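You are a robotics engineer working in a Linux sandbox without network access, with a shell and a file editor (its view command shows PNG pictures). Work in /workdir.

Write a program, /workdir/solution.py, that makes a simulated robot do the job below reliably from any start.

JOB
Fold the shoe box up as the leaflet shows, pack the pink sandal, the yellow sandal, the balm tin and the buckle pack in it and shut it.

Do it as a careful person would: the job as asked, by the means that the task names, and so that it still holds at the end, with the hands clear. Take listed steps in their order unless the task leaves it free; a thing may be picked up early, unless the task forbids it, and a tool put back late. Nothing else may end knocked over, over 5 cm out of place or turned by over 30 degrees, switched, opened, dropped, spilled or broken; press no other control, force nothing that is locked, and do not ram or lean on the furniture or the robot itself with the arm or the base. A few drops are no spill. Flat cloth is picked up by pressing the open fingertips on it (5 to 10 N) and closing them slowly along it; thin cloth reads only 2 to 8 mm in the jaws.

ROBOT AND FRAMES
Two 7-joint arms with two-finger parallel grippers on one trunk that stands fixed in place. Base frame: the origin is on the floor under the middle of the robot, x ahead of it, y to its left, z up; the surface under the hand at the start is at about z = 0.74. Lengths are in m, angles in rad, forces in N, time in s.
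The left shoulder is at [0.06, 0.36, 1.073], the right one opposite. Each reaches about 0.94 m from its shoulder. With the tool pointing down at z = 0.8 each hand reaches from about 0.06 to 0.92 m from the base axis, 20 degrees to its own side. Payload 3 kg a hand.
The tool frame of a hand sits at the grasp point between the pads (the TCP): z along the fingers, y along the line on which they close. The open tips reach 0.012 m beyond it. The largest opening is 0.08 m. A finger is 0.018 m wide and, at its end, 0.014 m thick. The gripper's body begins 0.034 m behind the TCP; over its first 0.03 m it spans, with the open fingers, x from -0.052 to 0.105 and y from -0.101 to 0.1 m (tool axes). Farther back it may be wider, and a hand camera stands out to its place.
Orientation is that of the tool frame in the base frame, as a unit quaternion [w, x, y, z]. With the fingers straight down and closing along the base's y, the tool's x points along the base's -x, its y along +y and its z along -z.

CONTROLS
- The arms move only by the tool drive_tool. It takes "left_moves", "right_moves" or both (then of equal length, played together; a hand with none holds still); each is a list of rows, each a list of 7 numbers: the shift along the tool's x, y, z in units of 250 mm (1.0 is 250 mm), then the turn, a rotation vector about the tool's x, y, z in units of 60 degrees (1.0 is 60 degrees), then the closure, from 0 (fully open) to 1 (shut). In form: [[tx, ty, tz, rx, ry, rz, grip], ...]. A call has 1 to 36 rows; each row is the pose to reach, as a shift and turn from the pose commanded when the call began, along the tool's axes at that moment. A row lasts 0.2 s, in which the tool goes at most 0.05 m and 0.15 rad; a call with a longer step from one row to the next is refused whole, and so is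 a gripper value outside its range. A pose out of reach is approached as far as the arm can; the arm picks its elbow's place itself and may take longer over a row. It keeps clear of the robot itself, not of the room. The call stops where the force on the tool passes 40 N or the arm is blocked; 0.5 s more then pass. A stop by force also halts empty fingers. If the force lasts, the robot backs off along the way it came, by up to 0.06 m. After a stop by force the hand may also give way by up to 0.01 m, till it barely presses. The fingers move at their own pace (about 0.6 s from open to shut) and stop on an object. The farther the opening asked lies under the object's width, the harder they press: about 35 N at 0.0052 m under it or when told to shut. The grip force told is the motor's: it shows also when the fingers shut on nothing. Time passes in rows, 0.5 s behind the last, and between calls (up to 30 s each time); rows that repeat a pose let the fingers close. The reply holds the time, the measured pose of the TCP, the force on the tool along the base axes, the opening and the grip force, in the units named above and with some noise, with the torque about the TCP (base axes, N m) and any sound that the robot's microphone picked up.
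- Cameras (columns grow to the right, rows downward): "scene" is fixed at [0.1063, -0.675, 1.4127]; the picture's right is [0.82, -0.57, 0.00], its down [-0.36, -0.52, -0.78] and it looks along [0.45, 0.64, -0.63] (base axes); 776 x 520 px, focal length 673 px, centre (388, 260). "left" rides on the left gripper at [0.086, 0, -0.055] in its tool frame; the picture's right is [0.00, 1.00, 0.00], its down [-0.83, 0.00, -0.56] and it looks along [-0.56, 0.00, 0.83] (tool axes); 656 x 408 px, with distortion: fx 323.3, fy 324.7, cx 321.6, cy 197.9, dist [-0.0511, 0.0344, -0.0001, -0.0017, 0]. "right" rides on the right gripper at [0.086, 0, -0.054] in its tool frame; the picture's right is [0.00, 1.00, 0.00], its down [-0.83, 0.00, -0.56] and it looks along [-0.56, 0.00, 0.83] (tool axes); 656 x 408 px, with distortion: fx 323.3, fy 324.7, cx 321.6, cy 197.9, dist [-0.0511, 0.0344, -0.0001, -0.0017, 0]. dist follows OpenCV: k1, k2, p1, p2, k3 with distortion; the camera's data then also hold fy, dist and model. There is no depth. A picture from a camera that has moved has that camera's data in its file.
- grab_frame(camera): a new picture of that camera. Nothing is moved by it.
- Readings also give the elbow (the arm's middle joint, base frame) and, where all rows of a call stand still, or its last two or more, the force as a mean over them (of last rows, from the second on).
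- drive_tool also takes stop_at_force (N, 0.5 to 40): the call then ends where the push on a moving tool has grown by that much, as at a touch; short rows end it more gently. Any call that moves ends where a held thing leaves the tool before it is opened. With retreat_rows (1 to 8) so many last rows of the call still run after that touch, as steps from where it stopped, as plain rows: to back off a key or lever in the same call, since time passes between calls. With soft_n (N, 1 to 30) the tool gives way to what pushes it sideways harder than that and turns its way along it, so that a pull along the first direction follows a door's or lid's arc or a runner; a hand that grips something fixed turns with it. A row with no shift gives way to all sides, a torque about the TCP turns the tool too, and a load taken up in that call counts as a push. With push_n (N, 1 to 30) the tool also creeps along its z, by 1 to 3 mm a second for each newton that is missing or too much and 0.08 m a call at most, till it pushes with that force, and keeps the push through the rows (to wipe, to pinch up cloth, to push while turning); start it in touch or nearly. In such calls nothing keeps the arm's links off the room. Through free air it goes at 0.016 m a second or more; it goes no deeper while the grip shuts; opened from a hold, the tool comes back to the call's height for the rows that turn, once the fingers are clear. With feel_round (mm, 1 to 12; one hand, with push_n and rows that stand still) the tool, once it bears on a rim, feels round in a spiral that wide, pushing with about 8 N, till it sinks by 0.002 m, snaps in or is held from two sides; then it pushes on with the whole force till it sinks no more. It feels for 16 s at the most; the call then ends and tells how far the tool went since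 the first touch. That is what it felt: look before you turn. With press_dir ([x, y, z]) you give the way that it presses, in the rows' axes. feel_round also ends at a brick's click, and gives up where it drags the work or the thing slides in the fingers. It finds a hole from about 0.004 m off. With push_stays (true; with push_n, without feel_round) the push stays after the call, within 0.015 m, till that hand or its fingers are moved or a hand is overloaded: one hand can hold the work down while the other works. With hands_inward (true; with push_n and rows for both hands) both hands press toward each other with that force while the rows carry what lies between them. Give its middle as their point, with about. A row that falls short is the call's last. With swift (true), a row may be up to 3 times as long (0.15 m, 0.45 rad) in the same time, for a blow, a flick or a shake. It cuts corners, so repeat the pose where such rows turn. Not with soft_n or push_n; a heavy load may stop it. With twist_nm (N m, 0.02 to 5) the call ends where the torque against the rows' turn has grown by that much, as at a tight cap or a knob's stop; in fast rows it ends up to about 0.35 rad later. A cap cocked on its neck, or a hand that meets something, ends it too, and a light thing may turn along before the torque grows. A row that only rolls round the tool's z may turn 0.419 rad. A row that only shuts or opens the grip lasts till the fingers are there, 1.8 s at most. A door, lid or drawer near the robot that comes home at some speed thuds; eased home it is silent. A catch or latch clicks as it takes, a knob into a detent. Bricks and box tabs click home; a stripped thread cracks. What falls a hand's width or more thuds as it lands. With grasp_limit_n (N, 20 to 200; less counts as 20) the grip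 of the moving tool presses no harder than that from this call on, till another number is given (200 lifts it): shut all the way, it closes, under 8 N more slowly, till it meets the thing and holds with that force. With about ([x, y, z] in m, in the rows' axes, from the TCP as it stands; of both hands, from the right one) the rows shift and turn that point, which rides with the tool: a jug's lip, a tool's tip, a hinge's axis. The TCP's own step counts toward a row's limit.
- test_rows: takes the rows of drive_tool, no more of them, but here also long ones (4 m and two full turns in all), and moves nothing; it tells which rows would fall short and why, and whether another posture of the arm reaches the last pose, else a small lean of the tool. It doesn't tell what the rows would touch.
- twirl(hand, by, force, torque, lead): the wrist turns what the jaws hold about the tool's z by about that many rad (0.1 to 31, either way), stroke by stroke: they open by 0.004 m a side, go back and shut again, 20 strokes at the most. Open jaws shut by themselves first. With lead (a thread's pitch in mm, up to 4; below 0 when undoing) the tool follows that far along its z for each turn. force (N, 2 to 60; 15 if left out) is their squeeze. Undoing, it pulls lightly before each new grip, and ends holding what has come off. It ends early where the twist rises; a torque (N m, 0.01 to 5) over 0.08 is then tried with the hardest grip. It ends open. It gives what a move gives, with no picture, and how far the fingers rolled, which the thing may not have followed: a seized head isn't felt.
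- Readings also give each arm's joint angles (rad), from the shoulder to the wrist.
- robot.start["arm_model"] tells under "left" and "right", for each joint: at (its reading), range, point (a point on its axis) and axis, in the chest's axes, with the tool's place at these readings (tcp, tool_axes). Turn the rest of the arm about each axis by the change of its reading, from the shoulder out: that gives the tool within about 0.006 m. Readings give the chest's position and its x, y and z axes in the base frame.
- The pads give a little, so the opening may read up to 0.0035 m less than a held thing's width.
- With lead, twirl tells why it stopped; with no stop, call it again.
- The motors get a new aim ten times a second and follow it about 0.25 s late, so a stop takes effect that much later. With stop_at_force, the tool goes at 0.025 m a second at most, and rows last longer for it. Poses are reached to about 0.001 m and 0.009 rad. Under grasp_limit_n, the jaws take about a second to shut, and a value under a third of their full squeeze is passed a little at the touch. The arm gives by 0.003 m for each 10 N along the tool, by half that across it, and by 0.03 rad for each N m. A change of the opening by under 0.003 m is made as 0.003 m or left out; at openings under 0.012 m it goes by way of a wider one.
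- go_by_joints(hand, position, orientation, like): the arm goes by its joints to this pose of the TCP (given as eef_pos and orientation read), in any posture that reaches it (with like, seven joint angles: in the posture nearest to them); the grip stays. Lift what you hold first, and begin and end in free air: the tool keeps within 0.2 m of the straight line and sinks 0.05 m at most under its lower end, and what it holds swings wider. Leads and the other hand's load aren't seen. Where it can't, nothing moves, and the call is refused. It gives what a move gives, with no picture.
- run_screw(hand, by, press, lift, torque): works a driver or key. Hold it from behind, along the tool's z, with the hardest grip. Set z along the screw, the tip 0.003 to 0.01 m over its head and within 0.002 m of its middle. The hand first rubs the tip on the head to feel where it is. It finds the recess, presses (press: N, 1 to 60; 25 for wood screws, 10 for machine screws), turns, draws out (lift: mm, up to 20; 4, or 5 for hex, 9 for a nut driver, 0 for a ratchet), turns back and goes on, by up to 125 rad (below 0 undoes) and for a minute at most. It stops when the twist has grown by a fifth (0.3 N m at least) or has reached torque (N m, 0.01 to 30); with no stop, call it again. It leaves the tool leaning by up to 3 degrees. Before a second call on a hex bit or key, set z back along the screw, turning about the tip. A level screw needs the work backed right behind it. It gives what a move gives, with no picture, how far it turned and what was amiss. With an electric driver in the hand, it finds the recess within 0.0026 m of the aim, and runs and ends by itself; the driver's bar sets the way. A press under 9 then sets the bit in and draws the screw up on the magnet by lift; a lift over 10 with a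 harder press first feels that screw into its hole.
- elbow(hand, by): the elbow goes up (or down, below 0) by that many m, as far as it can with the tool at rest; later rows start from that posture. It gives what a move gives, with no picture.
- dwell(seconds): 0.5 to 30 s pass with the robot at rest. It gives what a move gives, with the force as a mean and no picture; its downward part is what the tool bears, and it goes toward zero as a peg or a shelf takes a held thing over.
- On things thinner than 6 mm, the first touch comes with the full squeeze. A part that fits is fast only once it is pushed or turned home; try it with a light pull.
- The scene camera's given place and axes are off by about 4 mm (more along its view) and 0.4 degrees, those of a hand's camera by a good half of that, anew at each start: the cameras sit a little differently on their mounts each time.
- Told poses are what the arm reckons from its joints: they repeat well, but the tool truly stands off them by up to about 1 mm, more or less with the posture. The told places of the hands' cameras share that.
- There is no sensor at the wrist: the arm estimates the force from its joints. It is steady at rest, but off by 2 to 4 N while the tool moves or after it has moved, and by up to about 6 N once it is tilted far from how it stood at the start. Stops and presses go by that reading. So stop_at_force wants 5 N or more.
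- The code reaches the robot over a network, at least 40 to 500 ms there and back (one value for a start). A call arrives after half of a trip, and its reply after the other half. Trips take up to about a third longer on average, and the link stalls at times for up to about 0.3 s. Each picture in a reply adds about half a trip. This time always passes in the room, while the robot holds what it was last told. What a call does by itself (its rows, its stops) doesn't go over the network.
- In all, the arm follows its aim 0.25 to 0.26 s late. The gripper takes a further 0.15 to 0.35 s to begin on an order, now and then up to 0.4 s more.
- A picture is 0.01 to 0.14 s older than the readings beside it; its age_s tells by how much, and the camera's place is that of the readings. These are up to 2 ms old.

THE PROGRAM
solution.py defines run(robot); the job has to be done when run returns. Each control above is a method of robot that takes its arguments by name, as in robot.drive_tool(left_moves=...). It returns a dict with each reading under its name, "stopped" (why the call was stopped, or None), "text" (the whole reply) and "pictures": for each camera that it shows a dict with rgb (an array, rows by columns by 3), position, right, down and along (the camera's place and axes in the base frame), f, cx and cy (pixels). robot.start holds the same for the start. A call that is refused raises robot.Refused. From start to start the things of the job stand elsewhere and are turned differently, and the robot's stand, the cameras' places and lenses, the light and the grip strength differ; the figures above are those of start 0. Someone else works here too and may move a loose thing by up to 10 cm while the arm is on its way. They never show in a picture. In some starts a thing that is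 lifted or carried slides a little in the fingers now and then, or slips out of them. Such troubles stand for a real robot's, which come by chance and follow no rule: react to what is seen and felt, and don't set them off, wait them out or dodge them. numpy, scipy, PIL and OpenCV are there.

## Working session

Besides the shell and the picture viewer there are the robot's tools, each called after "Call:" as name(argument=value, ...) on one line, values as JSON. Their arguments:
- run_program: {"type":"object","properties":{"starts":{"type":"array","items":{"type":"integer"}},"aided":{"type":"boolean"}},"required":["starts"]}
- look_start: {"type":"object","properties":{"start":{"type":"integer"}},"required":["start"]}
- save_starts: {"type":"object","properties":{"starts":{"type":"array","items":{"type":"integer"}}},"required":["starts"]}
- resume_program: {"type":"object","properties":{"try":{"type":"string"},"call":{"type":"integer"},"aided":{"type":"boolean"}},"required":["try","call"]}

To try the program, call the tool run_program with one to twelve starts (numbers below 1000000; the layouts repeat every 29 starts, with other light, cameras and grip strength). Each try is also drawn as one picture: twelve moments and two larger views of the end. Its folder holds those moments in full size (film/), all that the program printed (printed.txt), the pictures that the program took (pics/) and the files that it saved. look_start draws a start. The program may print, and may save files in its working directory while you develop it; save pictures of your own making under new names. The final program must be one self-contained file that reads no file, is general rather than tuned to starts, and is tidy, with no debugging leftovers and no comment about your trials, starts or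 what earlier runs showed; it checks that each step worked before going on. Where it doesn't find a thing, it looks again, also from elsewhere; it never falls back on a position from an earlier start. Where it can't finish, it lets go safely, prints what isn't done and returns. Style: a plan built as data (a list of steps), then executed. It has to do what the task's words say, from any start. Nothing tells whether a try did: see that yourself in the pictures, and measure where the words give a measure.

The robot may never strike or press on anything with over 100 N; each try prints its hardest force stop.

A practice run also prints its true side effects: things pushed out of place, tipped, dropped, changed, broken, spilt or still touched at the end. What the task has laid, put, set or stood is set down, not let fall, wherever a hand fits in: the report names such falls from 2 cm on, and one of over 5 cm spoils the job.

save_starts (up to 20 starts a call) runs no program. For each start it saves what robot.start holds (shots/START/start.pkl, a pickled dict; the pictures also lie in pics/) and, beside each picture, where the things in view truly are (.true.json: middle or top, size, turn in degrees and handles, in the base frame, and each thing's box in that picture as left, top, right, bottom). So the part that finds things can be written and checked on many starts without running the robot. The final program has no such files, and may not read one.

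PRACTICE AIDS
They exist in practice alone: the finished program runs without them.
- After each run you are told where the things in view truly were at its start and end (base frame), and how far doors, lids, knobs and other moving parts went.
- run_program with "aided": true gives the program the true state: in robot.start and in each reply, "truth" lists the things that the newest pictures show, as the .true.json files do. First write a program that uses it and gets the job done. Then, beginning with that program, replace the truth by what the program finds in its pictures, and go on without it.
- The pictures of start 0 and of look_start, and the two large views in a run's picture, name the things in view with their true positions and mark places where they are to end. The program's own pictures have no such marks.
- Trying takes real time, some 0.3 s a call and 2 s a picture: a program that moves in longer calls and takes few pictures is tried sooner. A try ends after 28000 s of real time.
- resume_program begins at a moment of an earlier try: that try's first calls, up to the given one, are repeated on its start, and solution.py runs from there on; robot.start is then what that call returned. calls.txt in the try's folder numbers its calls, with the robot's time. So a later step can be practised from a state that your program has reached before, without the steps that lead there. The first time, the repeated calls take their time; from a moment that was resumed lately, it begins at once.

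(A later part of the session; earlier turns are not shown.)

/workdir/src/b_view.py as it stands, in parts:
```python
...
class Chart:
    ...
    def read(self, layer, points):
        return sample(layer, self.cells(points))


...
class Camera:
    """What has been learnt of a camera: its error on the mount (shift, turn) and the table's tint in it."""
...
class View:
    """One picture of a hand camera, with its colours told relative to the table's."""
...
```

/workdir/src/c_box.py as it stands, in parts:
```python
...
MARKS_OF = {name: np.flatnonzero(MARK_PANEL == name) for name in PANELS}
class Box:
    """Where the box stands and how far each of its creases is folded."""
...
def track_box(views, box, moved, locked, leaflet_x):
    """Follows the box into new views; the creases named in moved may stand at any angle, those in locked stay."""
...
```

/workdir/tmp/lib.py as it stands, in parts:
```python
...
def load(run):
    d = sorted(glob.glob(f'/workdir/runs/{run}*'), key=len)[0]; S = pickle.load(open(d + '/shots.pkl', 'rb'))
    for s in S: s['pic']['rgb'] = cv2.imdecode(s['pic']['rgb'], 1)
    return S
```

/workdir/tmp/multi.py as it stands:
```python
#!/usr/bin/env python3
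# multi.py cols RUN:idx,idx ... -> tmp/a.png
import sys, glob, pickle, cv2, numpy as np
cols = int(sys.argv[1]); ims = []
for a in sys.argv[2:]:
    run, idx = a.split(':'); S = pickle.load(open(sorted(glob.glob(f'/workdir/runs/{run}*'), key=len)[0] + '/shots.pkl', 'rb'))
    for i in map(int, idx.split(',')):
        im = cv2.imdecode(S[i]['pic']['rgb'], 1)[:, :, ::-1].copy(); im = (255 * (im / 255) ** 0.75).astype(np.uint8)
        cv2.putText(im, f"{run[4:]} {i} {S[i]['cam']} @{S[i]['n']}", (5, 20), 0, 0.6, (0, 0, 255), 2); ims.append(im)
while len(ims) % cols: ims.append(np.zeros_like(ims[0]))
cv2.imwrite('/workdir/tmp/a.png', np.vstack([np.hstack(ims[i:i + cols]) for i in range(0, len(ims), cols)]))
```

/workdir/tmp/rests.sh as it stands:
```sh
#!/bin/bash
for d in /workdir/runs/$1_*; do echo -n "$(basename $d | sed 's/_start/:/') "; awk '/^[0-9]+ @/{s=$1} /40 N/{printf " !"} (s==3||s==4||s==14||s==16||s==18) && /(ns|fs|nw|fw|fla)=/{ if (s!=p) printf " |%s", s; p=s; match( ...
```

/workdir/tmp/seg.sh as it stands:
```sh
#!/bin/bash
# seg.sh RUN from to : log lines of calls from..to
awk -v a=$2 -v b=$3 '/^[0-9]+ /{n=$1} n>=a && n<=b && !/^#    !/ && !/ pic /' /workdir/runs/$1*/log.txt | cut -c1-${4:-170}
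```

```bash
cd /workdir; python3 - <<'E'
import pickle,numpy as np
for r,i in (('0',81),('1',69),('12',80),('15',64),('2',71),('21',91),('4',72),('5',66),('6',76)):
    S=pickle.load(open(f'/workdir/runs/088_start{r}/shots.pkl','rb'))
    o=r
    for k in (i-2,i):
        T={t['name']:t for t in S[k]['truth']}
        if 'shoe box' in T and 'pink sandal' in T and 'yellow sandal' in T:
            b=T['shoe box']; o+=f"  | box {np.round(np.array(b['centre'][:2])*1000)} "+' '.join(f"{n[:4]} {((T[n]['yaw']-b['yaw']+180+180)%360-180):.0f}" for n in ('pink sandal','yellow sandal'))
    print(o)
E
python3 tmp/multi.py 2 088_start1:69,79 088_start15:64,74; sed -n 1,60p src/d_things.py
```

```text
0  | box [421.  80.] pink -87 yell -89  | box [427.  79.] pink -87 yell -88
1  | box [499.  74.] pink -89 yell 91  | box [505.  74.] pink -88 yell 92
12  | box [455.  79.] pink -89 yell 92  | box [458.  79.] pink -89 yell 92
15  | box [477.  77.] pink -89 yell -92  | box [477.  78.] pink -89 yell -90
2  | box [540.  76.] pink 91 yell 90  | box [545.  76.] pink 90 yell 91
21  | box [388.  98.] pink 91 yell 92  | box [388.  98.] pink 88 yell 91
4  | box [645.  69.] pink -88 yell 92  | box [648.  70.] pink -87 yell 92
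5  | box [480.  75.] pink 91 yell 91  | box [483.  75.] pink 91 yell 90
6  | box [534.  74.] pink 92 yell -91  | box [533.  73.] pink 90 yell -91


# ---------------------------------------------------------------------------------------------------- the things

@dataclass
class Shape:
    """How a thing looks, in its own frame: x along it, z up from the table."""
    size: tuple         # length, width, height
    level: float        # the height at which most of its colour lies
    turns: int          # how many headings a search has to try
    enough: float       # the likeness from which on a find is believed
    patches: dict       # for each of its colours polygons in space, each with its strength in that colour

    def footprint(self, pose):
        return placed(pose, rectangle(-0.5, 0.5, -0.5, 0.5) * self.size[:2])


def ribbon(points, across, strength=1.0):
    return [(vec(a, b, b + across, a + across), strength) for a, b in zip(points, points[1:])]


def sandal_shape(colour):
    half_turn = np.linspace(0, 180, 8)
    middle_strap = [vec(-7, -3 + 17.5 * cos(a), 8 + 25 * sin(a)) for a in half_turn]
    toe_strap = [vec(22, -1 + 21 * cos(a), 8 + 19 * sin(a)) for a in half_turn]
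    patches = ribbon(middle_strap, 15 * X) + ribbon(toe_strap, 18 * X)
    for radius in (15, 17.5):
        heel = [vec(-43 - radius * sin(a), -3 + radius * cos(a), 28) for a in half_turn]
        patches += ribbon([heel[0] + 20 * X, *heel, heel[-1] + 20 * X], 11 * Z)
    for y in (13, -19):
        patches += ribbon([vec(-35, y, 8), vec(-35, y, 28)], 12 * X)
    sole = [(-61, -3), (-55, 9), (-42, 15), (-8, 14), (24, 22), (42, 20), (55, 11), (61, -1),
            (55, -13), (42, -21), (22, -24), (-8, -21), (-42, -21), (-55, -15), (-61, -3)]
    rim = ribbon([vec(x, y, 4) for x, y in sole], 4 * Z, 0.5)
    return Shape((122, 48, 39), 25, 24, 0.7, {colour: rim + patches})


def tin_shape():
    rim, label = (vec(*[(radius * cos(a), radius * sin(a), 21) for a in range(0, 360, 15)]) for radius in (24, 20.5))
    return Shape((48, 48, 21), 21, 1, 0.58, {'white': [(rim, 1.0), (label, 0.3)], 'cream': [(rim, -0.7), (label, 0.8)]})


def pack_shape():
    faces = [(rectangle(-25.5, 25.5, -16.5, 16.5), 1.0), (rectangle(-14.5, -3.5, 0, 12), 0.2), (rectangle(3.5, 14.5, 0, 12), 0.2)]
    patches = [(np.c_[corners, [22] * 4], strength) for corners, strength in faces]
    return Shape((52, 34, 22), 22, 24, 0.7, {'white': patches})


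SHAPES = {'pink sandal': sandal_shape('pink'), 'yellow sandal': sandal_shape('yellow'),
          'balm tin': tin_shape(), 'buckle pack': pack_shape()}
RIVALS = {'balm tin': 'buckle pack', 'buckle pack': 'balm tin'}


def drawn(shape, colour, pose, chart, view=None):
    """One colour of the shape on a chart at its level, as the view would show it or as seen from straight above."""
    image = np.zeros(chart.shape, np.float32)
    corners = placed(pose, np.vstack([polygon for polygon, _ in shape.patches[colour]]))
    cells = np.round(chart.cells(view.shadow(corners, shape.level) if view else corners) * 16).astype(np.int32)
    for polygon, strength in shape.patches[colour]:
        cv2.fillConvexPoly(image, cells[:len(polygon)], strength, shift=4)
```

View /workdir/tmp/a.png

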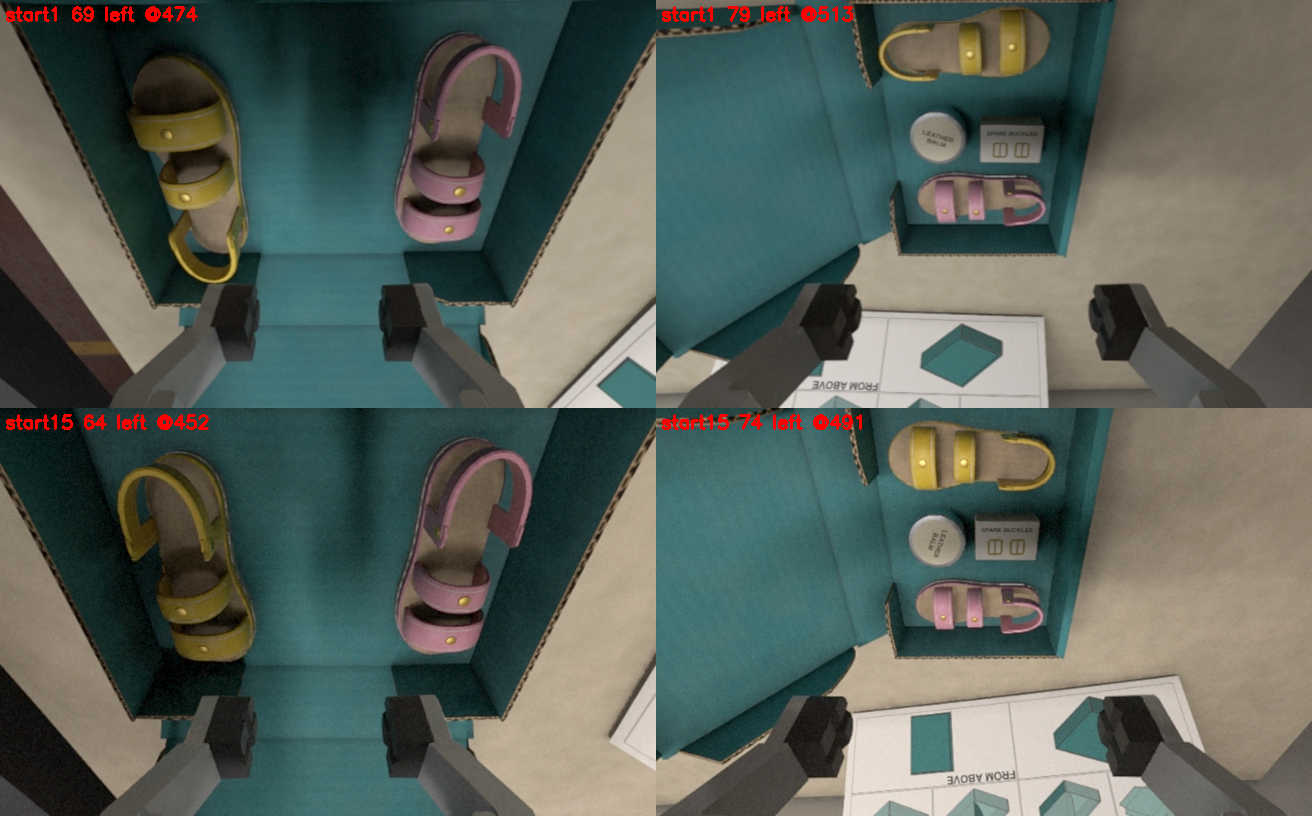

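```bash
cd /workdir; for d in $(ls -d runs/08[0-7]*); do x=$(grep -E "peek.*(over yellow|parted)" $d/notes.txt 2>/dev/null | sed -E 's/.*(pink\[)/\1/' | tr '\n' ' '); [ -n "$x" ] && echo "$(basename $d) $x"; done; tmp/seg.sh 088_start1 500 512 150; tmp/seg.sh 088_start15 441 444 150
```

```text
083_start0 pink[50.9 -2.7] yell[-47.6 -10.5] pink[68.  -1.6] yell[-63.6 -10.7] 
083_start12 pink[50.1  0.4] yell[-51.7 -11.3] pink[63.1 -0.3] yell[-68.7 -11.4] 
083_start13 pink[48.9 -3.3] yell[-50.9  -7.6] pink[65.9 -3.8] yell[-65.   -8.4] 
083_start15 pink[50.4 -6.4] yell[-48.8  -5.6] pink[63.4 -6.7] yell[-67.8  -5.6] 
083_start21 pink[49.8 -4.8] yell[-49.2 -10.2] pink[65.9 -5.1] yell[-65.2 -10.9] 
083_start22 pink[48.9 -4.9] yell[-49.2  -9.1] pink[67.8 -6.4] yell[-63.3  -8.8] 
083_start24 pink[51.1 -1.4] yell[-50.8  -4.7] pink[64.3 -0.7] yell[-67.8  -3.9] 
083_start26 pink[47.1 -1.4] yell[-53.9  -4.9] pink[57.1 -2. ] yell[-70.9  -5.5] 
083_start3 pink[51.   0.1] yell[-49.1  -6.1] pink[64.   0.9] yell[-66.1  -4.8] 
083_start5 pink[48.5 -3.8] yell[-54.4  -8.8] pink[65.6 -4.3] yell[-65.5  -8.7] 
500 1083s pick:1517 | l [-1. 159.5 218.4] F[-0.5 0.1 -0.7] g77.7 | r [225.5 -408.9 37.5] F[2.5 1.1 -1.5] g53.6 | q[-0.5 -0.1 0.8 2.5 0.1 0.7 -1.4] [0.
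501 1085s pick:1518 | l [-1. 159.5 218.4] F[-0.6 0.2 -0.8] g77.7 | r [225.8 -409. 19.5] F[1.9 -0.6 -0.7] g53.6 | q[-0.5 -0.1 0.8 2.5 0.1 0.7 -1.4] [0.
502 1086s pick:1520 | l [-1. 159.5 218.4] F[-0.6 0.1 -0.7] g77.7 | r [225.8 -408.8 19.7] F[1.7 -1.2 -0.8] g32.9 | q[-0.5 -0.1 0.8 2.5 0.1 0.7 -1.4] [0
503 1088s put_in_box:1595 | l [0.5 269.3 214.7] F[-0.2 -0. -0.1] g77.7 | r [225.7 -408.9 19.7] F[2. 1.8 -1. ] g32.9 | q[-0.6 -0.1 0.6 2.5 0.1 0.7 -1.6
504 1096s set_down:1536 | l [0.6 269.2 214.6] F[-0.1 0.1 -0.3] g77.7 | r [1.7 26.7 63.4] F[0.9 0.2 -3.3] g32.9 | q[-0.6 -0.1 0.6 2.5 0.1 0.7 -1.6] [0.
505 1097s set_down:1536 | l [0.4 269. 214.7] F[-0.4 0.1 -0.5] g77.7 | r [1.9 27.1 39.9] F[1.5 -0.6 -0.3] g32.9 | q[-0.6 -0.1 0.6 2.5 0.1 0.7 -1.6] [0.
506 1099s set_down:1538 | l [0.3 269.1 214.8] F[-0.6 0.2 -0.6] g77.7 | r [2.2 27.4 22.9] F[1.3 -0.9 1.9] g32.9 | q[-0.6 -0.1 0.6 2.5 0.1 0.7 -1.6] [0.
507 1101s set_down:1541 | l [0.5 269.1 214.7] F[-0.4 0.1 -0.8] g77.7 | r [2.2 27.3 22.7] F[1.8 1. -2.1] g39.9 | q[-0.6 -0.1 0.6 2.5 0.1 0.7 -1.6] [0.8
   ! stopped in row 1 (right hand): the force on the tool passed its limit at 40 N (the readings are from after the stop); the commanded pose is now t
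508 1102s set_down:1542 | l [0.6 269.2 214.6] F[-0.6 -0.6 -0.8] g77.7 | r [1.5 27. 111.5] F[-0.2 -0.8 -1.5] g39.9 | q[-0.6 -0.1 0.6 2.5 0.1 0.7 -1.6] 
509 1104s lies_in_box:1582 | l [0.4 269. 214.8] F[-0.2 0.2 -0.3] g77.7 | r [1.6 27.5 216.3] F[1.4 0.4 -2.2] g39.9 | q[-0.6 -0.1 0.6 2.5 0.1 0.7 -1.6] 
510 1106s lies_in_box:1582 | l [0.5 269. 214.7] F[0. -0.3 -1.5] g77.7 | r [-2.2 -279.5 216.8] F[-0.2 0.9 -1.4] g79.9 | q[-0.6 -0.1 0.6 2.5 0.1 0.7 -1.
511 1110s lies_in_box:1583 | l [-26.2 0.2 217.1] F[-0.1 2.4 0.1] g77.7 | r [-2. -279.5 216.8] F[1.2 -0.3 -2. ] g79.9 | q[-0.4 0.1 1. 2.3 -0.1 0.8 0.6]
500 991s take_posture:771 | l [99.3 275.9 339.9] F[0.1 0.4 0.7] g80.1 | r [-0.1 -305.5 137.1] F[-0.5 2.1 -0.1] g70.2 | q[-1.8 0.6 2. 2.2 -0.6 1.2 0.4]
501 995s take_posture:772 | l [98.9 275.5 339.8] F[0.3 -0.7 -0.4] g80.1 | r [0. -305.3 137.1] F[-0.6 2.4 0. ] g70.2 | q[0. -0.2 0. 2.3 0. 1.1 0. ] [1.
502 997s locate:1493 | l [73.5 323.1 200.6] F[0.9 -0.9 0.9] g80.1 | r [-0.2 -305.2 137.1] F[-0.1 2.1 0. ] g70.2 | q[-0. -0.1 -0.1 2.5 -0. 0.7 -0.1] [1
504 1000s pick:1509 | l [154.1 381.4 120. ] F[0.9 -0.3 0.5] g80.1 | r [-0.2 -305.4 137.1] F[-0.4 2.3 0.2] g70.2 | q[-0.2 0.3 -0. 2.3 0. 0.6 -0.9] [1.8
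506 1002s pick:1517 | l [154.4 376.4 55.5] F[0.3 -1.1 1. ] g68.0 | r [-0.2 -305.4 137.1] F[-0.3 2.1 0.3] g70.2 | q[-0.2 0.5 -0. 2.2 0. 0.4 -1. ] [1.8 
507 1004s pick:1518 | l [153.9 376.4 20.5] F[1.7 -1. 0.3] g68.0 | r [-0.1 -305.4 137.1] F[-0.2 2.2 0.3] g70.2 | q[-0.2 0.6 -0. 2.2 0. 0.4 -1. ] [1.8 -
508 1006s pick:1520 | l [153.9 376.3 20.5] F[1.8 -1.1 0.3] g38.7 | r [-0.1 -305.4 137.1] F[-0.2 2.1 0.3] g70.2 | q[-0.2 0.6 -0. 2.2 0. 0.4 -1. ] [1.8 
509 1011s set_down:1536 | l [47.6 -4.6 40.2] F[0.4 0.5 0. ] g37.6 | r [-0.1 -305.3 137.1] F[-0.6 2.4 -0.4] g70.2 | q[0.3 0.5 0.2 2.3 -0.3 0.4 -0.8] [1
510 1013s set_down:1538 | l [48. -3.8 23.1] F[0.4 -0.4 0.5] g37.6 | r [-0.1 -305.4 137.1] F[-0.3 2.4 -0.5] g70.2 | q[0.3 0.5 0.2 2.3 -0.3 0.4 -0.8] [1
511 1014s set_down:1541 | l [48. -3.8 23.1] F[0.3 -0.4 0.3] g44.7 | r [-0.1 -305.4 137.1] F[-0.3 2.4 -0.5] g70.2 | q[0.3 0.5 0.2 2.3 -0.3 0.4 -0.8] [1
512 1016s set_down:1542 | l [47.9 -3.5 109.8] F[1. -1.3 0.3] g44.7 | r [0.1 -305.3 137. ] F[-0. 2. -0.9] g70.2 | q[0.3 0.3 0.3 2.3 -0.2 0.5 -0.8] [1.8
#    500 peek76 pushed RF[-0.4 -2.3  1.1] at [-0.7 97.  41.6] F[-0.1  0.5 -0.9] g59.8 box [0.3 0.6] tilt 0 bw=86.5 lid=16.5 fla=49.7 nw=99.5 fw=98.7
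501 994s shut_lid:1428 | l [-0.9 98.9 41.8] F[-0.9 1.7 -0.7] g59.8 | r [0.2 -75.6 72.6] F[-1.1 -6.1 1.3] g59.8 | q[0.4 0.4 0. 2.4 1.2 0.4 -2.4] [1.3 0
#    502 peek77 astride RF[-1.1 -6.1  1.3] at [-0.9 98.9 41.8] F[-0.9  1.7 -0.7] g59.8 box [0.1 3.6] tilt 0 bw=90.5 lid=40.1 fla=None nw=None fw=98.7
503 996s shut_lid:1430 | l [-0.9 154.7 144.6] F[1.2 -1.5 -2.1] g59.8 | r [-0.3 -73.6 73.4] F[-0.2 -3.6 1.9] g60.2 | q[0.2 0.1 -0.1 2.5 1. 0.7 -2.3] [1
504 997s shut_lid:1431 | l [-1. 154.7 144.6] F[0.8 -0.5 -1.1] g59.8 | r [-0.6 -65.7 70.5] F[-0.4 -2.9 3.3] g60.2 | q[0.2 0.1 -0.1 2.5 1. 0.7 -2.3] [1.
#    505 peek78 rest 29.3 RF[-0.4 -2.9  3.3] at [ -1.  154.7 144.6] F[ 0.8 -0.5 -1.1] g59.8 box [-1.3  9.5] tilt 0 bw=90.5 lid=54.0 fla=49.6 nw=99.5 f
506 1000s shut_lid:1434 | l [-1. 91.8 116.7] F[0.4 0.2 0.7] g59.8 | r [-0.6 -66. 69.4] F[-0.8 -1.6 0.2] g60.2 | q[0.3 0.2 0. 2.5 1.2 0.6 -2.3] [1.5 0.
#    507 peek79 rest 28.2 RF[-0.8 -1.6  0.2] at [ -1.   91.8 116.7] F[0.4 0.2 0.7] g59.8 box [-1.   5.5] tilt 0 bw=90.0 lid=60.9 fla=65.8 nw=None fw=N
508 1001s shut_lid:1434 | l [-0.5 84.1 103.4] F[0.8 2.2 1.6] g59.8 | r [-0.3 -66.8 69.4] F[-1.9 -3.3 0.3] g60.5 | q[0.3 0.2 0. 2.5 1.2 0.6 -2.4] [1.5 
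#    509 peek80 rest 28.5 RF[-1.9 -3.3  0.3] at [ -0.5  84.1 103.4] F[0.8 2.2 1.6] g59.8 box [-0.7  0.5] tilt 0 bw=87.5 lid=67.0 fla=77.8 nw=None fw=N
510 1002s shut_lid:1434 | l [-0.3 74.9 100.7] F[0.3 5.8 0. ] g59.8 | r [-0. -67.5 69.6] F[-2. -4.4 0.3] g60.8 | q[0.3 0.2 0.1 2.5 1.2 0.6 -2.4] [1.5 0
#    511 peek81 rest 29.1 RF[-2.  -4.4  0.3] at [ -0.3  74.9 100.7] F[0.3 5.8 0. ] g59.8 box [-0.7  0.5] tilt 0 bw=86.3 lid=66.0 fla=99.6 nw=None fw=N
512 1004s shut_lid:1438 | l [-0.2 77.3 91.3] F[-0.1 4. 0.2] g59.8 | r [-0.1 -64.3 69.1] F[-2.3 -4.9 1.6] g60.2 | q[0.3 0.3 0.1 2.5 1.2 0.5 -2.3] [1.5 
441 883s part_sandals:1614 | l [0.6 -4.2 100.3] F[-0.4 -0.2 -0.6] g0.0 | r [0.5 -279.4 228. ] F[0.2 0.1 -1.1] g79.7 | q[-1.5 -0.6 2.1 2.3 0.8 0.7 -1.6
442 885s part_sandals:1615 | l [0.6 -3.8 14.5] F[-2.5 -0.2 2.1] g0.0 | r [0.5 -279.6 227.9] F[0.2 0. -1.1] g79.7 | q[-1.7 -0.8 2.4 2.2 1.1 0.6 -1.7] [
443 887s part_sandals:1616 | l [0.2 -3.8 14.7] F[-1.2 -0.5 -0.2] g21.8 | r [0.6 -279.7 227.8] F[-0.1 -0.3 -1.2] g79.7 | q[-1.6 -0.8 2.4 2.2 1.1 0.6 -1
   ! stopped in row 3 (left hand): the force on the tool passed its limit at 40 N (the readings are from after the stop); the commanded pose is now th
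# >> make room between the sandals: stopped in row 3 (left hand): the force on the tool passed its limit at 40 N (the readings are from after the stop
444 889s withdraw:945 | l [0.2 -3.2 225.7] F[0.5 -0.9 -1.8] g57.9 | r [0.5 -279.5 227.8] F[-0.1 -0. -1. ] g79.7 | q[-1. -0.4 1.6 2.3 0.5 0.9 -1.4] [1.
```

```bash
cd /workdir; ls runs/088_start1; tail -3 runs/088_start1/printed.txt; grep -h -i "hardest" runs/08*/*.txt | head -20; tmp/rests.sh 088; for r in 1 12; do grep -B3 -A2 "^   ! stopped" runs/088_start$r/log.txt | grep -v "^#" | cut -d'|' -f1-3 | cut -c1-150 | head -24; done
```

```text
calls.txt
film
film.png
log.txt
notes.txt
pics
printed.txt
shots.pkl
solution.py
states.pkl
END in step 26, 0 troubles, 1352s real
088:0  |3 5,-1.5>4 1,-0.9>21 |4 -4,1.4>6 1,-0.0>23 |14 0,1.8>6 -1,0.3>23 |16 1,-1.3>7 0,-0.1>23 |18 -0,-0.2>6 -0,0.0>22
088:1  ! |3 7,-1.1>4 0,-0.4>21 |4 -2,1.0>6 0,-0.0>23 |14 1,1.9>6 -1,0.2>22 |16 1,-1.3>7 1,-0.3>23 |18 -0,-0.5>7 -0,0.0>18 !
088:12  ! |3 6,-1.9>4 7,-1.1>6 ! 13,-4.0>9 -1,-0.1>24 |4 -3,1.5>5 0,0.4>22 |14 0,2.1>5 -2,0.4>23 |16 -0,-1.4>7 0,-0.2>23 |18 -0,0.2>6 0,-0.1>22
088:15  |3 6,-1.5>4 1,-0.6>21 |4 -4,1.6>6 -0,0.3>22 |14 2,2.0>6 -2,0.4>22 |16 2,-1.9>8 0,-0.0>22 |18 -0,0.0>6 0,-0.0>17 ! !
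088:2  |3 5,-1.1>4 1,-0.6>21 |4 -2,1.2>6 0,0.2>24 |14 1,1.8>7 -1,0.1>21 |16 3,-1.6>8 0,-0.2>23 |18 -1,-0.3>7 -0,0.0>15
088:21  |3 5,-1.7>4 1,-0.6>21 |4 -4,1.2>5 -0,0.1>23 |14 2,1.0>6 -0,0.0>21 |16 0,-1.6>8 0,-0.1>24 |18 1,0.1>7 -0,0.0>19
088:26  |3 6,-1.6>5 0,-0.4>20 |4 -3,1.5>6 0,0.1>23 ! ! ! ! ! !
088:4  |3 7,-2.0>3 1,-1.1>20 |4 -3,1.4>6 1,0.2>23 |14 1,2.5>6 -1,0.1>22 |16 3,-1.2>8 0,-0.1>22 |18 0,0.2>7 0,-0.0>10 -0,0.4>19 1,-0.1>22
088:5  |3 5,-1.1>5 0,-0.6>21 |4 -3,1.4>6 -0,0.2>22 |14 0,1.7>6 -1,0.2>22 |16 2,-1.7>7 1,-0.3>23 |18 -0,-0.3>6 -0,0.0>17
088:6  |3 5,-1.3>4 0,-0.2>21 |4 -2,1.4>7 0,0.1>24 |14 2,1.3>6 -0,0.1>22 |16 2,-1.5>8 0,0.0>24 |18 0,0.4>6 0,-0.1>17
58 112s lift_edge:1116 | l [-123.2 58.1 83.5] F[-1.1 -1.1 1.3] g80.0 | r [0.8 -47.1 16.6] F[-2.5 -6.7 19.7] g70.9 
59 115s lift_edge:1117 | l [-123.6 59. 13.7] F[2. 2.7 11.8] g79.6 | r [0.9 -46.8 16.6] F[-2. -6.8 19.8] g70.9 
60 117s lift_edge:1122 | l [-119.5 58.5 13.7] F[-0.6 -1.7 0.8] g80.0 | r [1.4 -46.5 17.2] F[-2.3 -2. 6. ] g71.1 
   ! stopped in row 6 (left hand): the force on the tool passed its limit at 40 N (the readings are from after the stop); the commanded pose is now th
61 119s press:926 | l [-119.7 58.2 14. ] F[-0.6 -1.1 0. ] g80.0 | r [1.9 -45.4 16.8] F[-4. -5.9 19.9] g71.1 
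--
250 552s roll_in:1263 | l [0.5 67.6 20.7] F[1.9 -3.9 2.4] g46.4 | r [-1.3 -193.7 15.7] F[-0.5 -1.5 21.9] g69.7 
251 553s lock_tabs:1270 | l [0.2 66.9 19.4] F[2.6 -3.2 0.5] g36.9 | r [-1.3 -193.6 15.7] F[-0.6 -1.4 21.9] g69.7 
252 554s lock_tabs:1270 | l [0.3 71. 19.6] F[2.3 -1.3 -0.8] g28.6 | r [-1.3 -193.6 15.7] F[-0.5 -0.9 21.8] g69.7 
   ! stopped in row 2 (left hand): the held thing left the tool; the commanded pose is now the measured one
253 556s lock_tabs:1270 | l [0.4 72.2 20. ] F[1.8 -2.7 -0.1] g26.0 | r [-1.3 -193.5 15.7] F[-0.4 -1.3 22.3] g69.7 
--
505 1097s set_down:1536 | l [0.4 269. 214.7] F[-0.4 0.1 -0.5] g77.7 | r [1.9 27.1 39.9] F[1.5 -0.6 -0.3] g32.9 
506 1099s set_down:1538 | l [0.3 269.1 214.8] F[-0.6 0.2 -0.6] g77.7 | r [2.2 27.4 22.9] F[1.3 -0.9 1.9] g32.9 
507 1101s set_down:1541 | l [0.5 269.1 214.7] F[-0.4 0.1 -0.8] g77.7 | r [2.2 27.3 22.7] F[1.8 1. -2.1] g39.9 
   ! stopped in row 1 (right hand): the force on the tool passed its limit at 40 N (the readings are from after the stop); the commanded pose is now t
508 1102s set_down:1542 | l [0.6 269.2 214.6] F[-0.6 -0.6 -0.8] g77.7 | r [1.5 27. 111.5] F[-0.2 -0.8 -1.5] g39.9 
70 118s lift_edge:1126 | l [-106.7 60.6 23.4] F[-10.5 4.2 -2. ] g80.1 | r [4.1 -46.1 16.9] F[4.9 -1.1 22.1] g69.3 
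71 122s lift_edge:1127 | l [-121.1 58.8 16.7] F[0.8 -1.8 0.8] g80.1 | r [4.6 -46.3 16.7] F[5.3 -0.6 21.9] g69.1 
72 123s prise:1140 | l [-123.1 60.1 40.2] F[-2.6 0.3 1.6] g80.1 | r [3.3 -46.1 20. ] F[0.6 1.6 3.7] g69.7 
   ! stopped in row 3 (right hand): the force on the tool passed its limit at 40 N (the readings are from after the stop); the commanded pose is now t
73 125s prise:1140 | l [1.7 158.5 149.2] F[-0.1 0.4 1. ] g80.1 | r [4.8 -46.6 17.2] F[-0.7 1.5 3.5] g69.7 
--
114 202s lift_edge:1127 | l [-122.1 58.9 16.8] F[-0.3 -0.5 -0.8] g80.1 | r [4.1 -46.4 17. ] F[5.4 -0.9 22. ] g70.4 
115 206s lift_edge:1122 | l [-109.4 58.5 13.8] F[-7. 1.1 11. ] g80.1 | r [3.8 -46.2 17. ] F[5.5 -1.7 21.5] g70.4 
116 207s bear_on_edge:1102 | l [-107.7 58.8 14. ] F[0.8 -0.8 0.4] g80.1 | r [3.5 -46.2 17.3] F[-0.6 1. 3.8] g70.6 
   ! stopped in row 2 (left hand): the force on the tool passed its limit at 40 N (the readings are from after the stop); the commanded pose is now th
117 208s press:926 | l [-108. 58.6 14.1] F[0.8 -0.6 0.3] g80.1 | r [4.3 -44.8 16.8] F[-3.1 -5.4 19.6] g70.6 
```

```bash
cd /workdir; cat tmp/lib.py tmp/sub.py; cat > tmp/ears.py <<'E'
exec(open('/workdir/tmp/lib.py').read())
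import sys, glob, os
from multiprocessing import Pool
def one(d):
    S = pickle.load(open(d + '/shots.pkl', 'rb')); L = pickle.load(open(d + '/states.pkl', 'rb'))['looks']; out = os.path.basename(d)
    for l in L:
        o = l['outcomes'][0]
        if len(o) == 1 and 'ear' in list(o)[0]:
            name = list(o)[0]; views = []
            for k in l['shots']:
                p = dict(S[k]['pic']); p['rgb'] = cv2.imdecode(p['rgb'], 1); views.append(View(Camera(*l['cams'][S[k]['cam']]), p))
            out += '\n   ' + name
            for a in (85, 70, 55, 40):
                b, met, mm = track_box(views, Box(l['pose'], l['angles'] | {name: a}), [name], set(), l['leaflet'])
                out += f" | {b.angles[name]:.0f} {len(met)} {np.isin(met, MARKS_OF[name]).sum()} {mm:.4f}"
    return out
with Pool(8) as p:
    for o in p.map(one, sorted(glob.glob('/workdir/runs/' + sys.argv[1] + '*'))): print(o)
E
nproc; time python3 tmp/ears.py 088_start2
```

```text
import glob, pickle, cv2, numpy as np, sys
S = {}
exec(''.join(open(p).read() for p in sorted(glob.glob('/workdir/src/[a-y]_*.py'))).replace('@dataclass', '@dataclass'), globals())
np.set_printoptions(suppress=True, precision=1, linewidth=200)
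def load(run):
    d = sorted(glob.glob(f'/workdir/runs/{run}*'), key=len)[0]; S = pickle.load(open(d + '/shots.pkl', 'rb'))
    for s in S: s['pic']['rgb'] = cv2.imdecode(s['pic']['rgb'], 1)
    return S
def sub(path, a, b, n=1):
    path = '/workdir/src/' + path; s = open(path).read(); assert a in s, (path, a); open(path, 'w').write(s.replace(a, b) if n == 0 else s.replace(a, b, n))
def cut(path, a, b, new):
    path = '/workdir/src/' + path; s = open(path).read(); i = s.index(a); j = s.index(b, i) if b else len(s); open(path, 'w').write(s[:i] + new + s[j:])
2
088_start2
   near side | 5 212 20 0.0098 | 5 212 20 0.0098 | 5 212 20 0.0098 | 5 212 20 0.0098
   near side | 22 204 14 0.0084 | 22 203 14 0.0087 | 22 203 14 0.0087 | 22 204 14 0.0087
   near front ear | 81 252 14 0.0151 | 81 253 14 0.0151 | 81 253 14 0.0151 | 40 238 0 0.0148
   far front ear | 81 247 18 0.0156 | 81 249 19 0.0155 | 80 246 18 0.0157 | 40 234 0 0.0151
   near back ear | 91 231 17 0.0134 | 89 232 18 0.0134 | 55 215 1 0.0135 | 40 216 0 0.0136
   far back ear | 87 249 21 0.0100 | 86 246 21 0.0099 | 57 234 6 0.0100 | 40 229 0 0.0104
   near side | 92 201 26 0.0180 | 92 201 26 0.0180 | 92 201 26 0.0180 | 92 201 26 0.0180
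   near wing | 8 172 43 0.0033 | 8 172 43 0.0033 | 8 172 43 0.0033 | 8 172 43 0.0033
   near wing | 22 172 43 0.0132 | 22 172 43 0.0132 | 22 172 43 0.0132 | 22 172 43 0.0132
   near wing | 98 168 40 0.0065 | 98 168 40 0.0065 | 98 168 40 0.0065 | 98 168 40 0.0065
088_start21
   near side | 2 204 20 0.0096 | 2 204 20 0.0096 | 2 204 20 0.0096 | 2 204 20 0.0096
   near side | 19 191 13 0.0071 | 19 192 13 0.0071 | 19 195 13 0.0071 | 19 191 13 0.0071
   near front ear | 79 252 17 0.0160 | 78 250 16 0.0160 | 77 246 13 0.0160 | 40 234 0 0.0160
   far front ear | 79 246 20 0.0173 | 78 244 19 0.0172 | 77 239 17 0.0174 | 30 226 0 0.0179
   near back ear | 90 247 24 0.0099 | 88 245 23 0.0099 | 56 231 8 0.0099 | 40 224 0 0.0099
   far back ear | 88 268 24 0.0073 | 87 267 24 0.0073 | 57 253 9 0.0073 | 40 245 0 0.0073
   near side | 93 179 25 0.0213 | 93 179 25 0.0213 | 93 179 25 0.0213 | 93 179 25 0.0213
   near wing | 5 172 43 0.0028 | 5 172 43 0.0028 | 5 172 43 0.0028 | 5 172 43 0.0028
   near wing | 19 172 43 0.0017 | 19 172 43 0.0023 | 19 172 43 0.0023 | 19 172 43 0.0023
   near wing | 100 167 39 0.0096 | 100 167 39 0.0096 | 100 167 39 0.0096 | 100 167 39 0.0096
088_start26
   near side | 5 232 20 0.0097 | 5 233 20 0.0097 | 5 232 20 0.0097 | 5 233 20 0.0097
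   near side | 21 218 15 0.0069 | 21 218 15 0.0069 | 21 218 15 0.0069 | 21 218 15 0.0069
   near front ear | 85 257 9 0.0138 | 61 258 11 0.0138 | 54 271 23 0.0138 | 53 271 23 0.0138
   far front ear | 83 250 20 0.0138 | 83 252 21 0.0138 | 82 251 21 0.0140 | 40 229 0 0.0138
   near back ear | 89 236 24 0.0074 | 88 237 24 0.0074 | 57 224 11 0.0074 | 40 213 0 0.0072
   far back ear | 87 256 24 0.0058 | 85 253 22 0.0058 | 58 243 12 0.0058 | 40 232 0 0.0058
   near side | 85 106 20 0.0629 | 85 105 19 0.0626 | 86 104 20 0.0655 | 85 105 19 0.0626
   near side | 86 239 24 0.0083 | 86 239 24 0.0083 | 86 239 24 0.0083 | 86 239 24 0.0083
   near side | 86 175 24 0.0327 | 85 173 24 0.0331 | 86 175 24 0.0327 | 85 176 23 0.0343
   near side | 86 204 24 0.0248 | 86 204 24 0.0248 | 86 204 24 0.0248 | 86 204 24 0.0248
   near side | 87 139 24 0.0144 | 87 98 22 0.0497 | 87 98 22 0.0497 | 86 102 23 0.0464
   near side | 86 110 20 0.0543 | 86 110 21 0.0543 | 86 111 21 0.0543 | 86 100 20 0.0545
real	0m43.861s
user	1m17.645s
sys	0m0.785s
```

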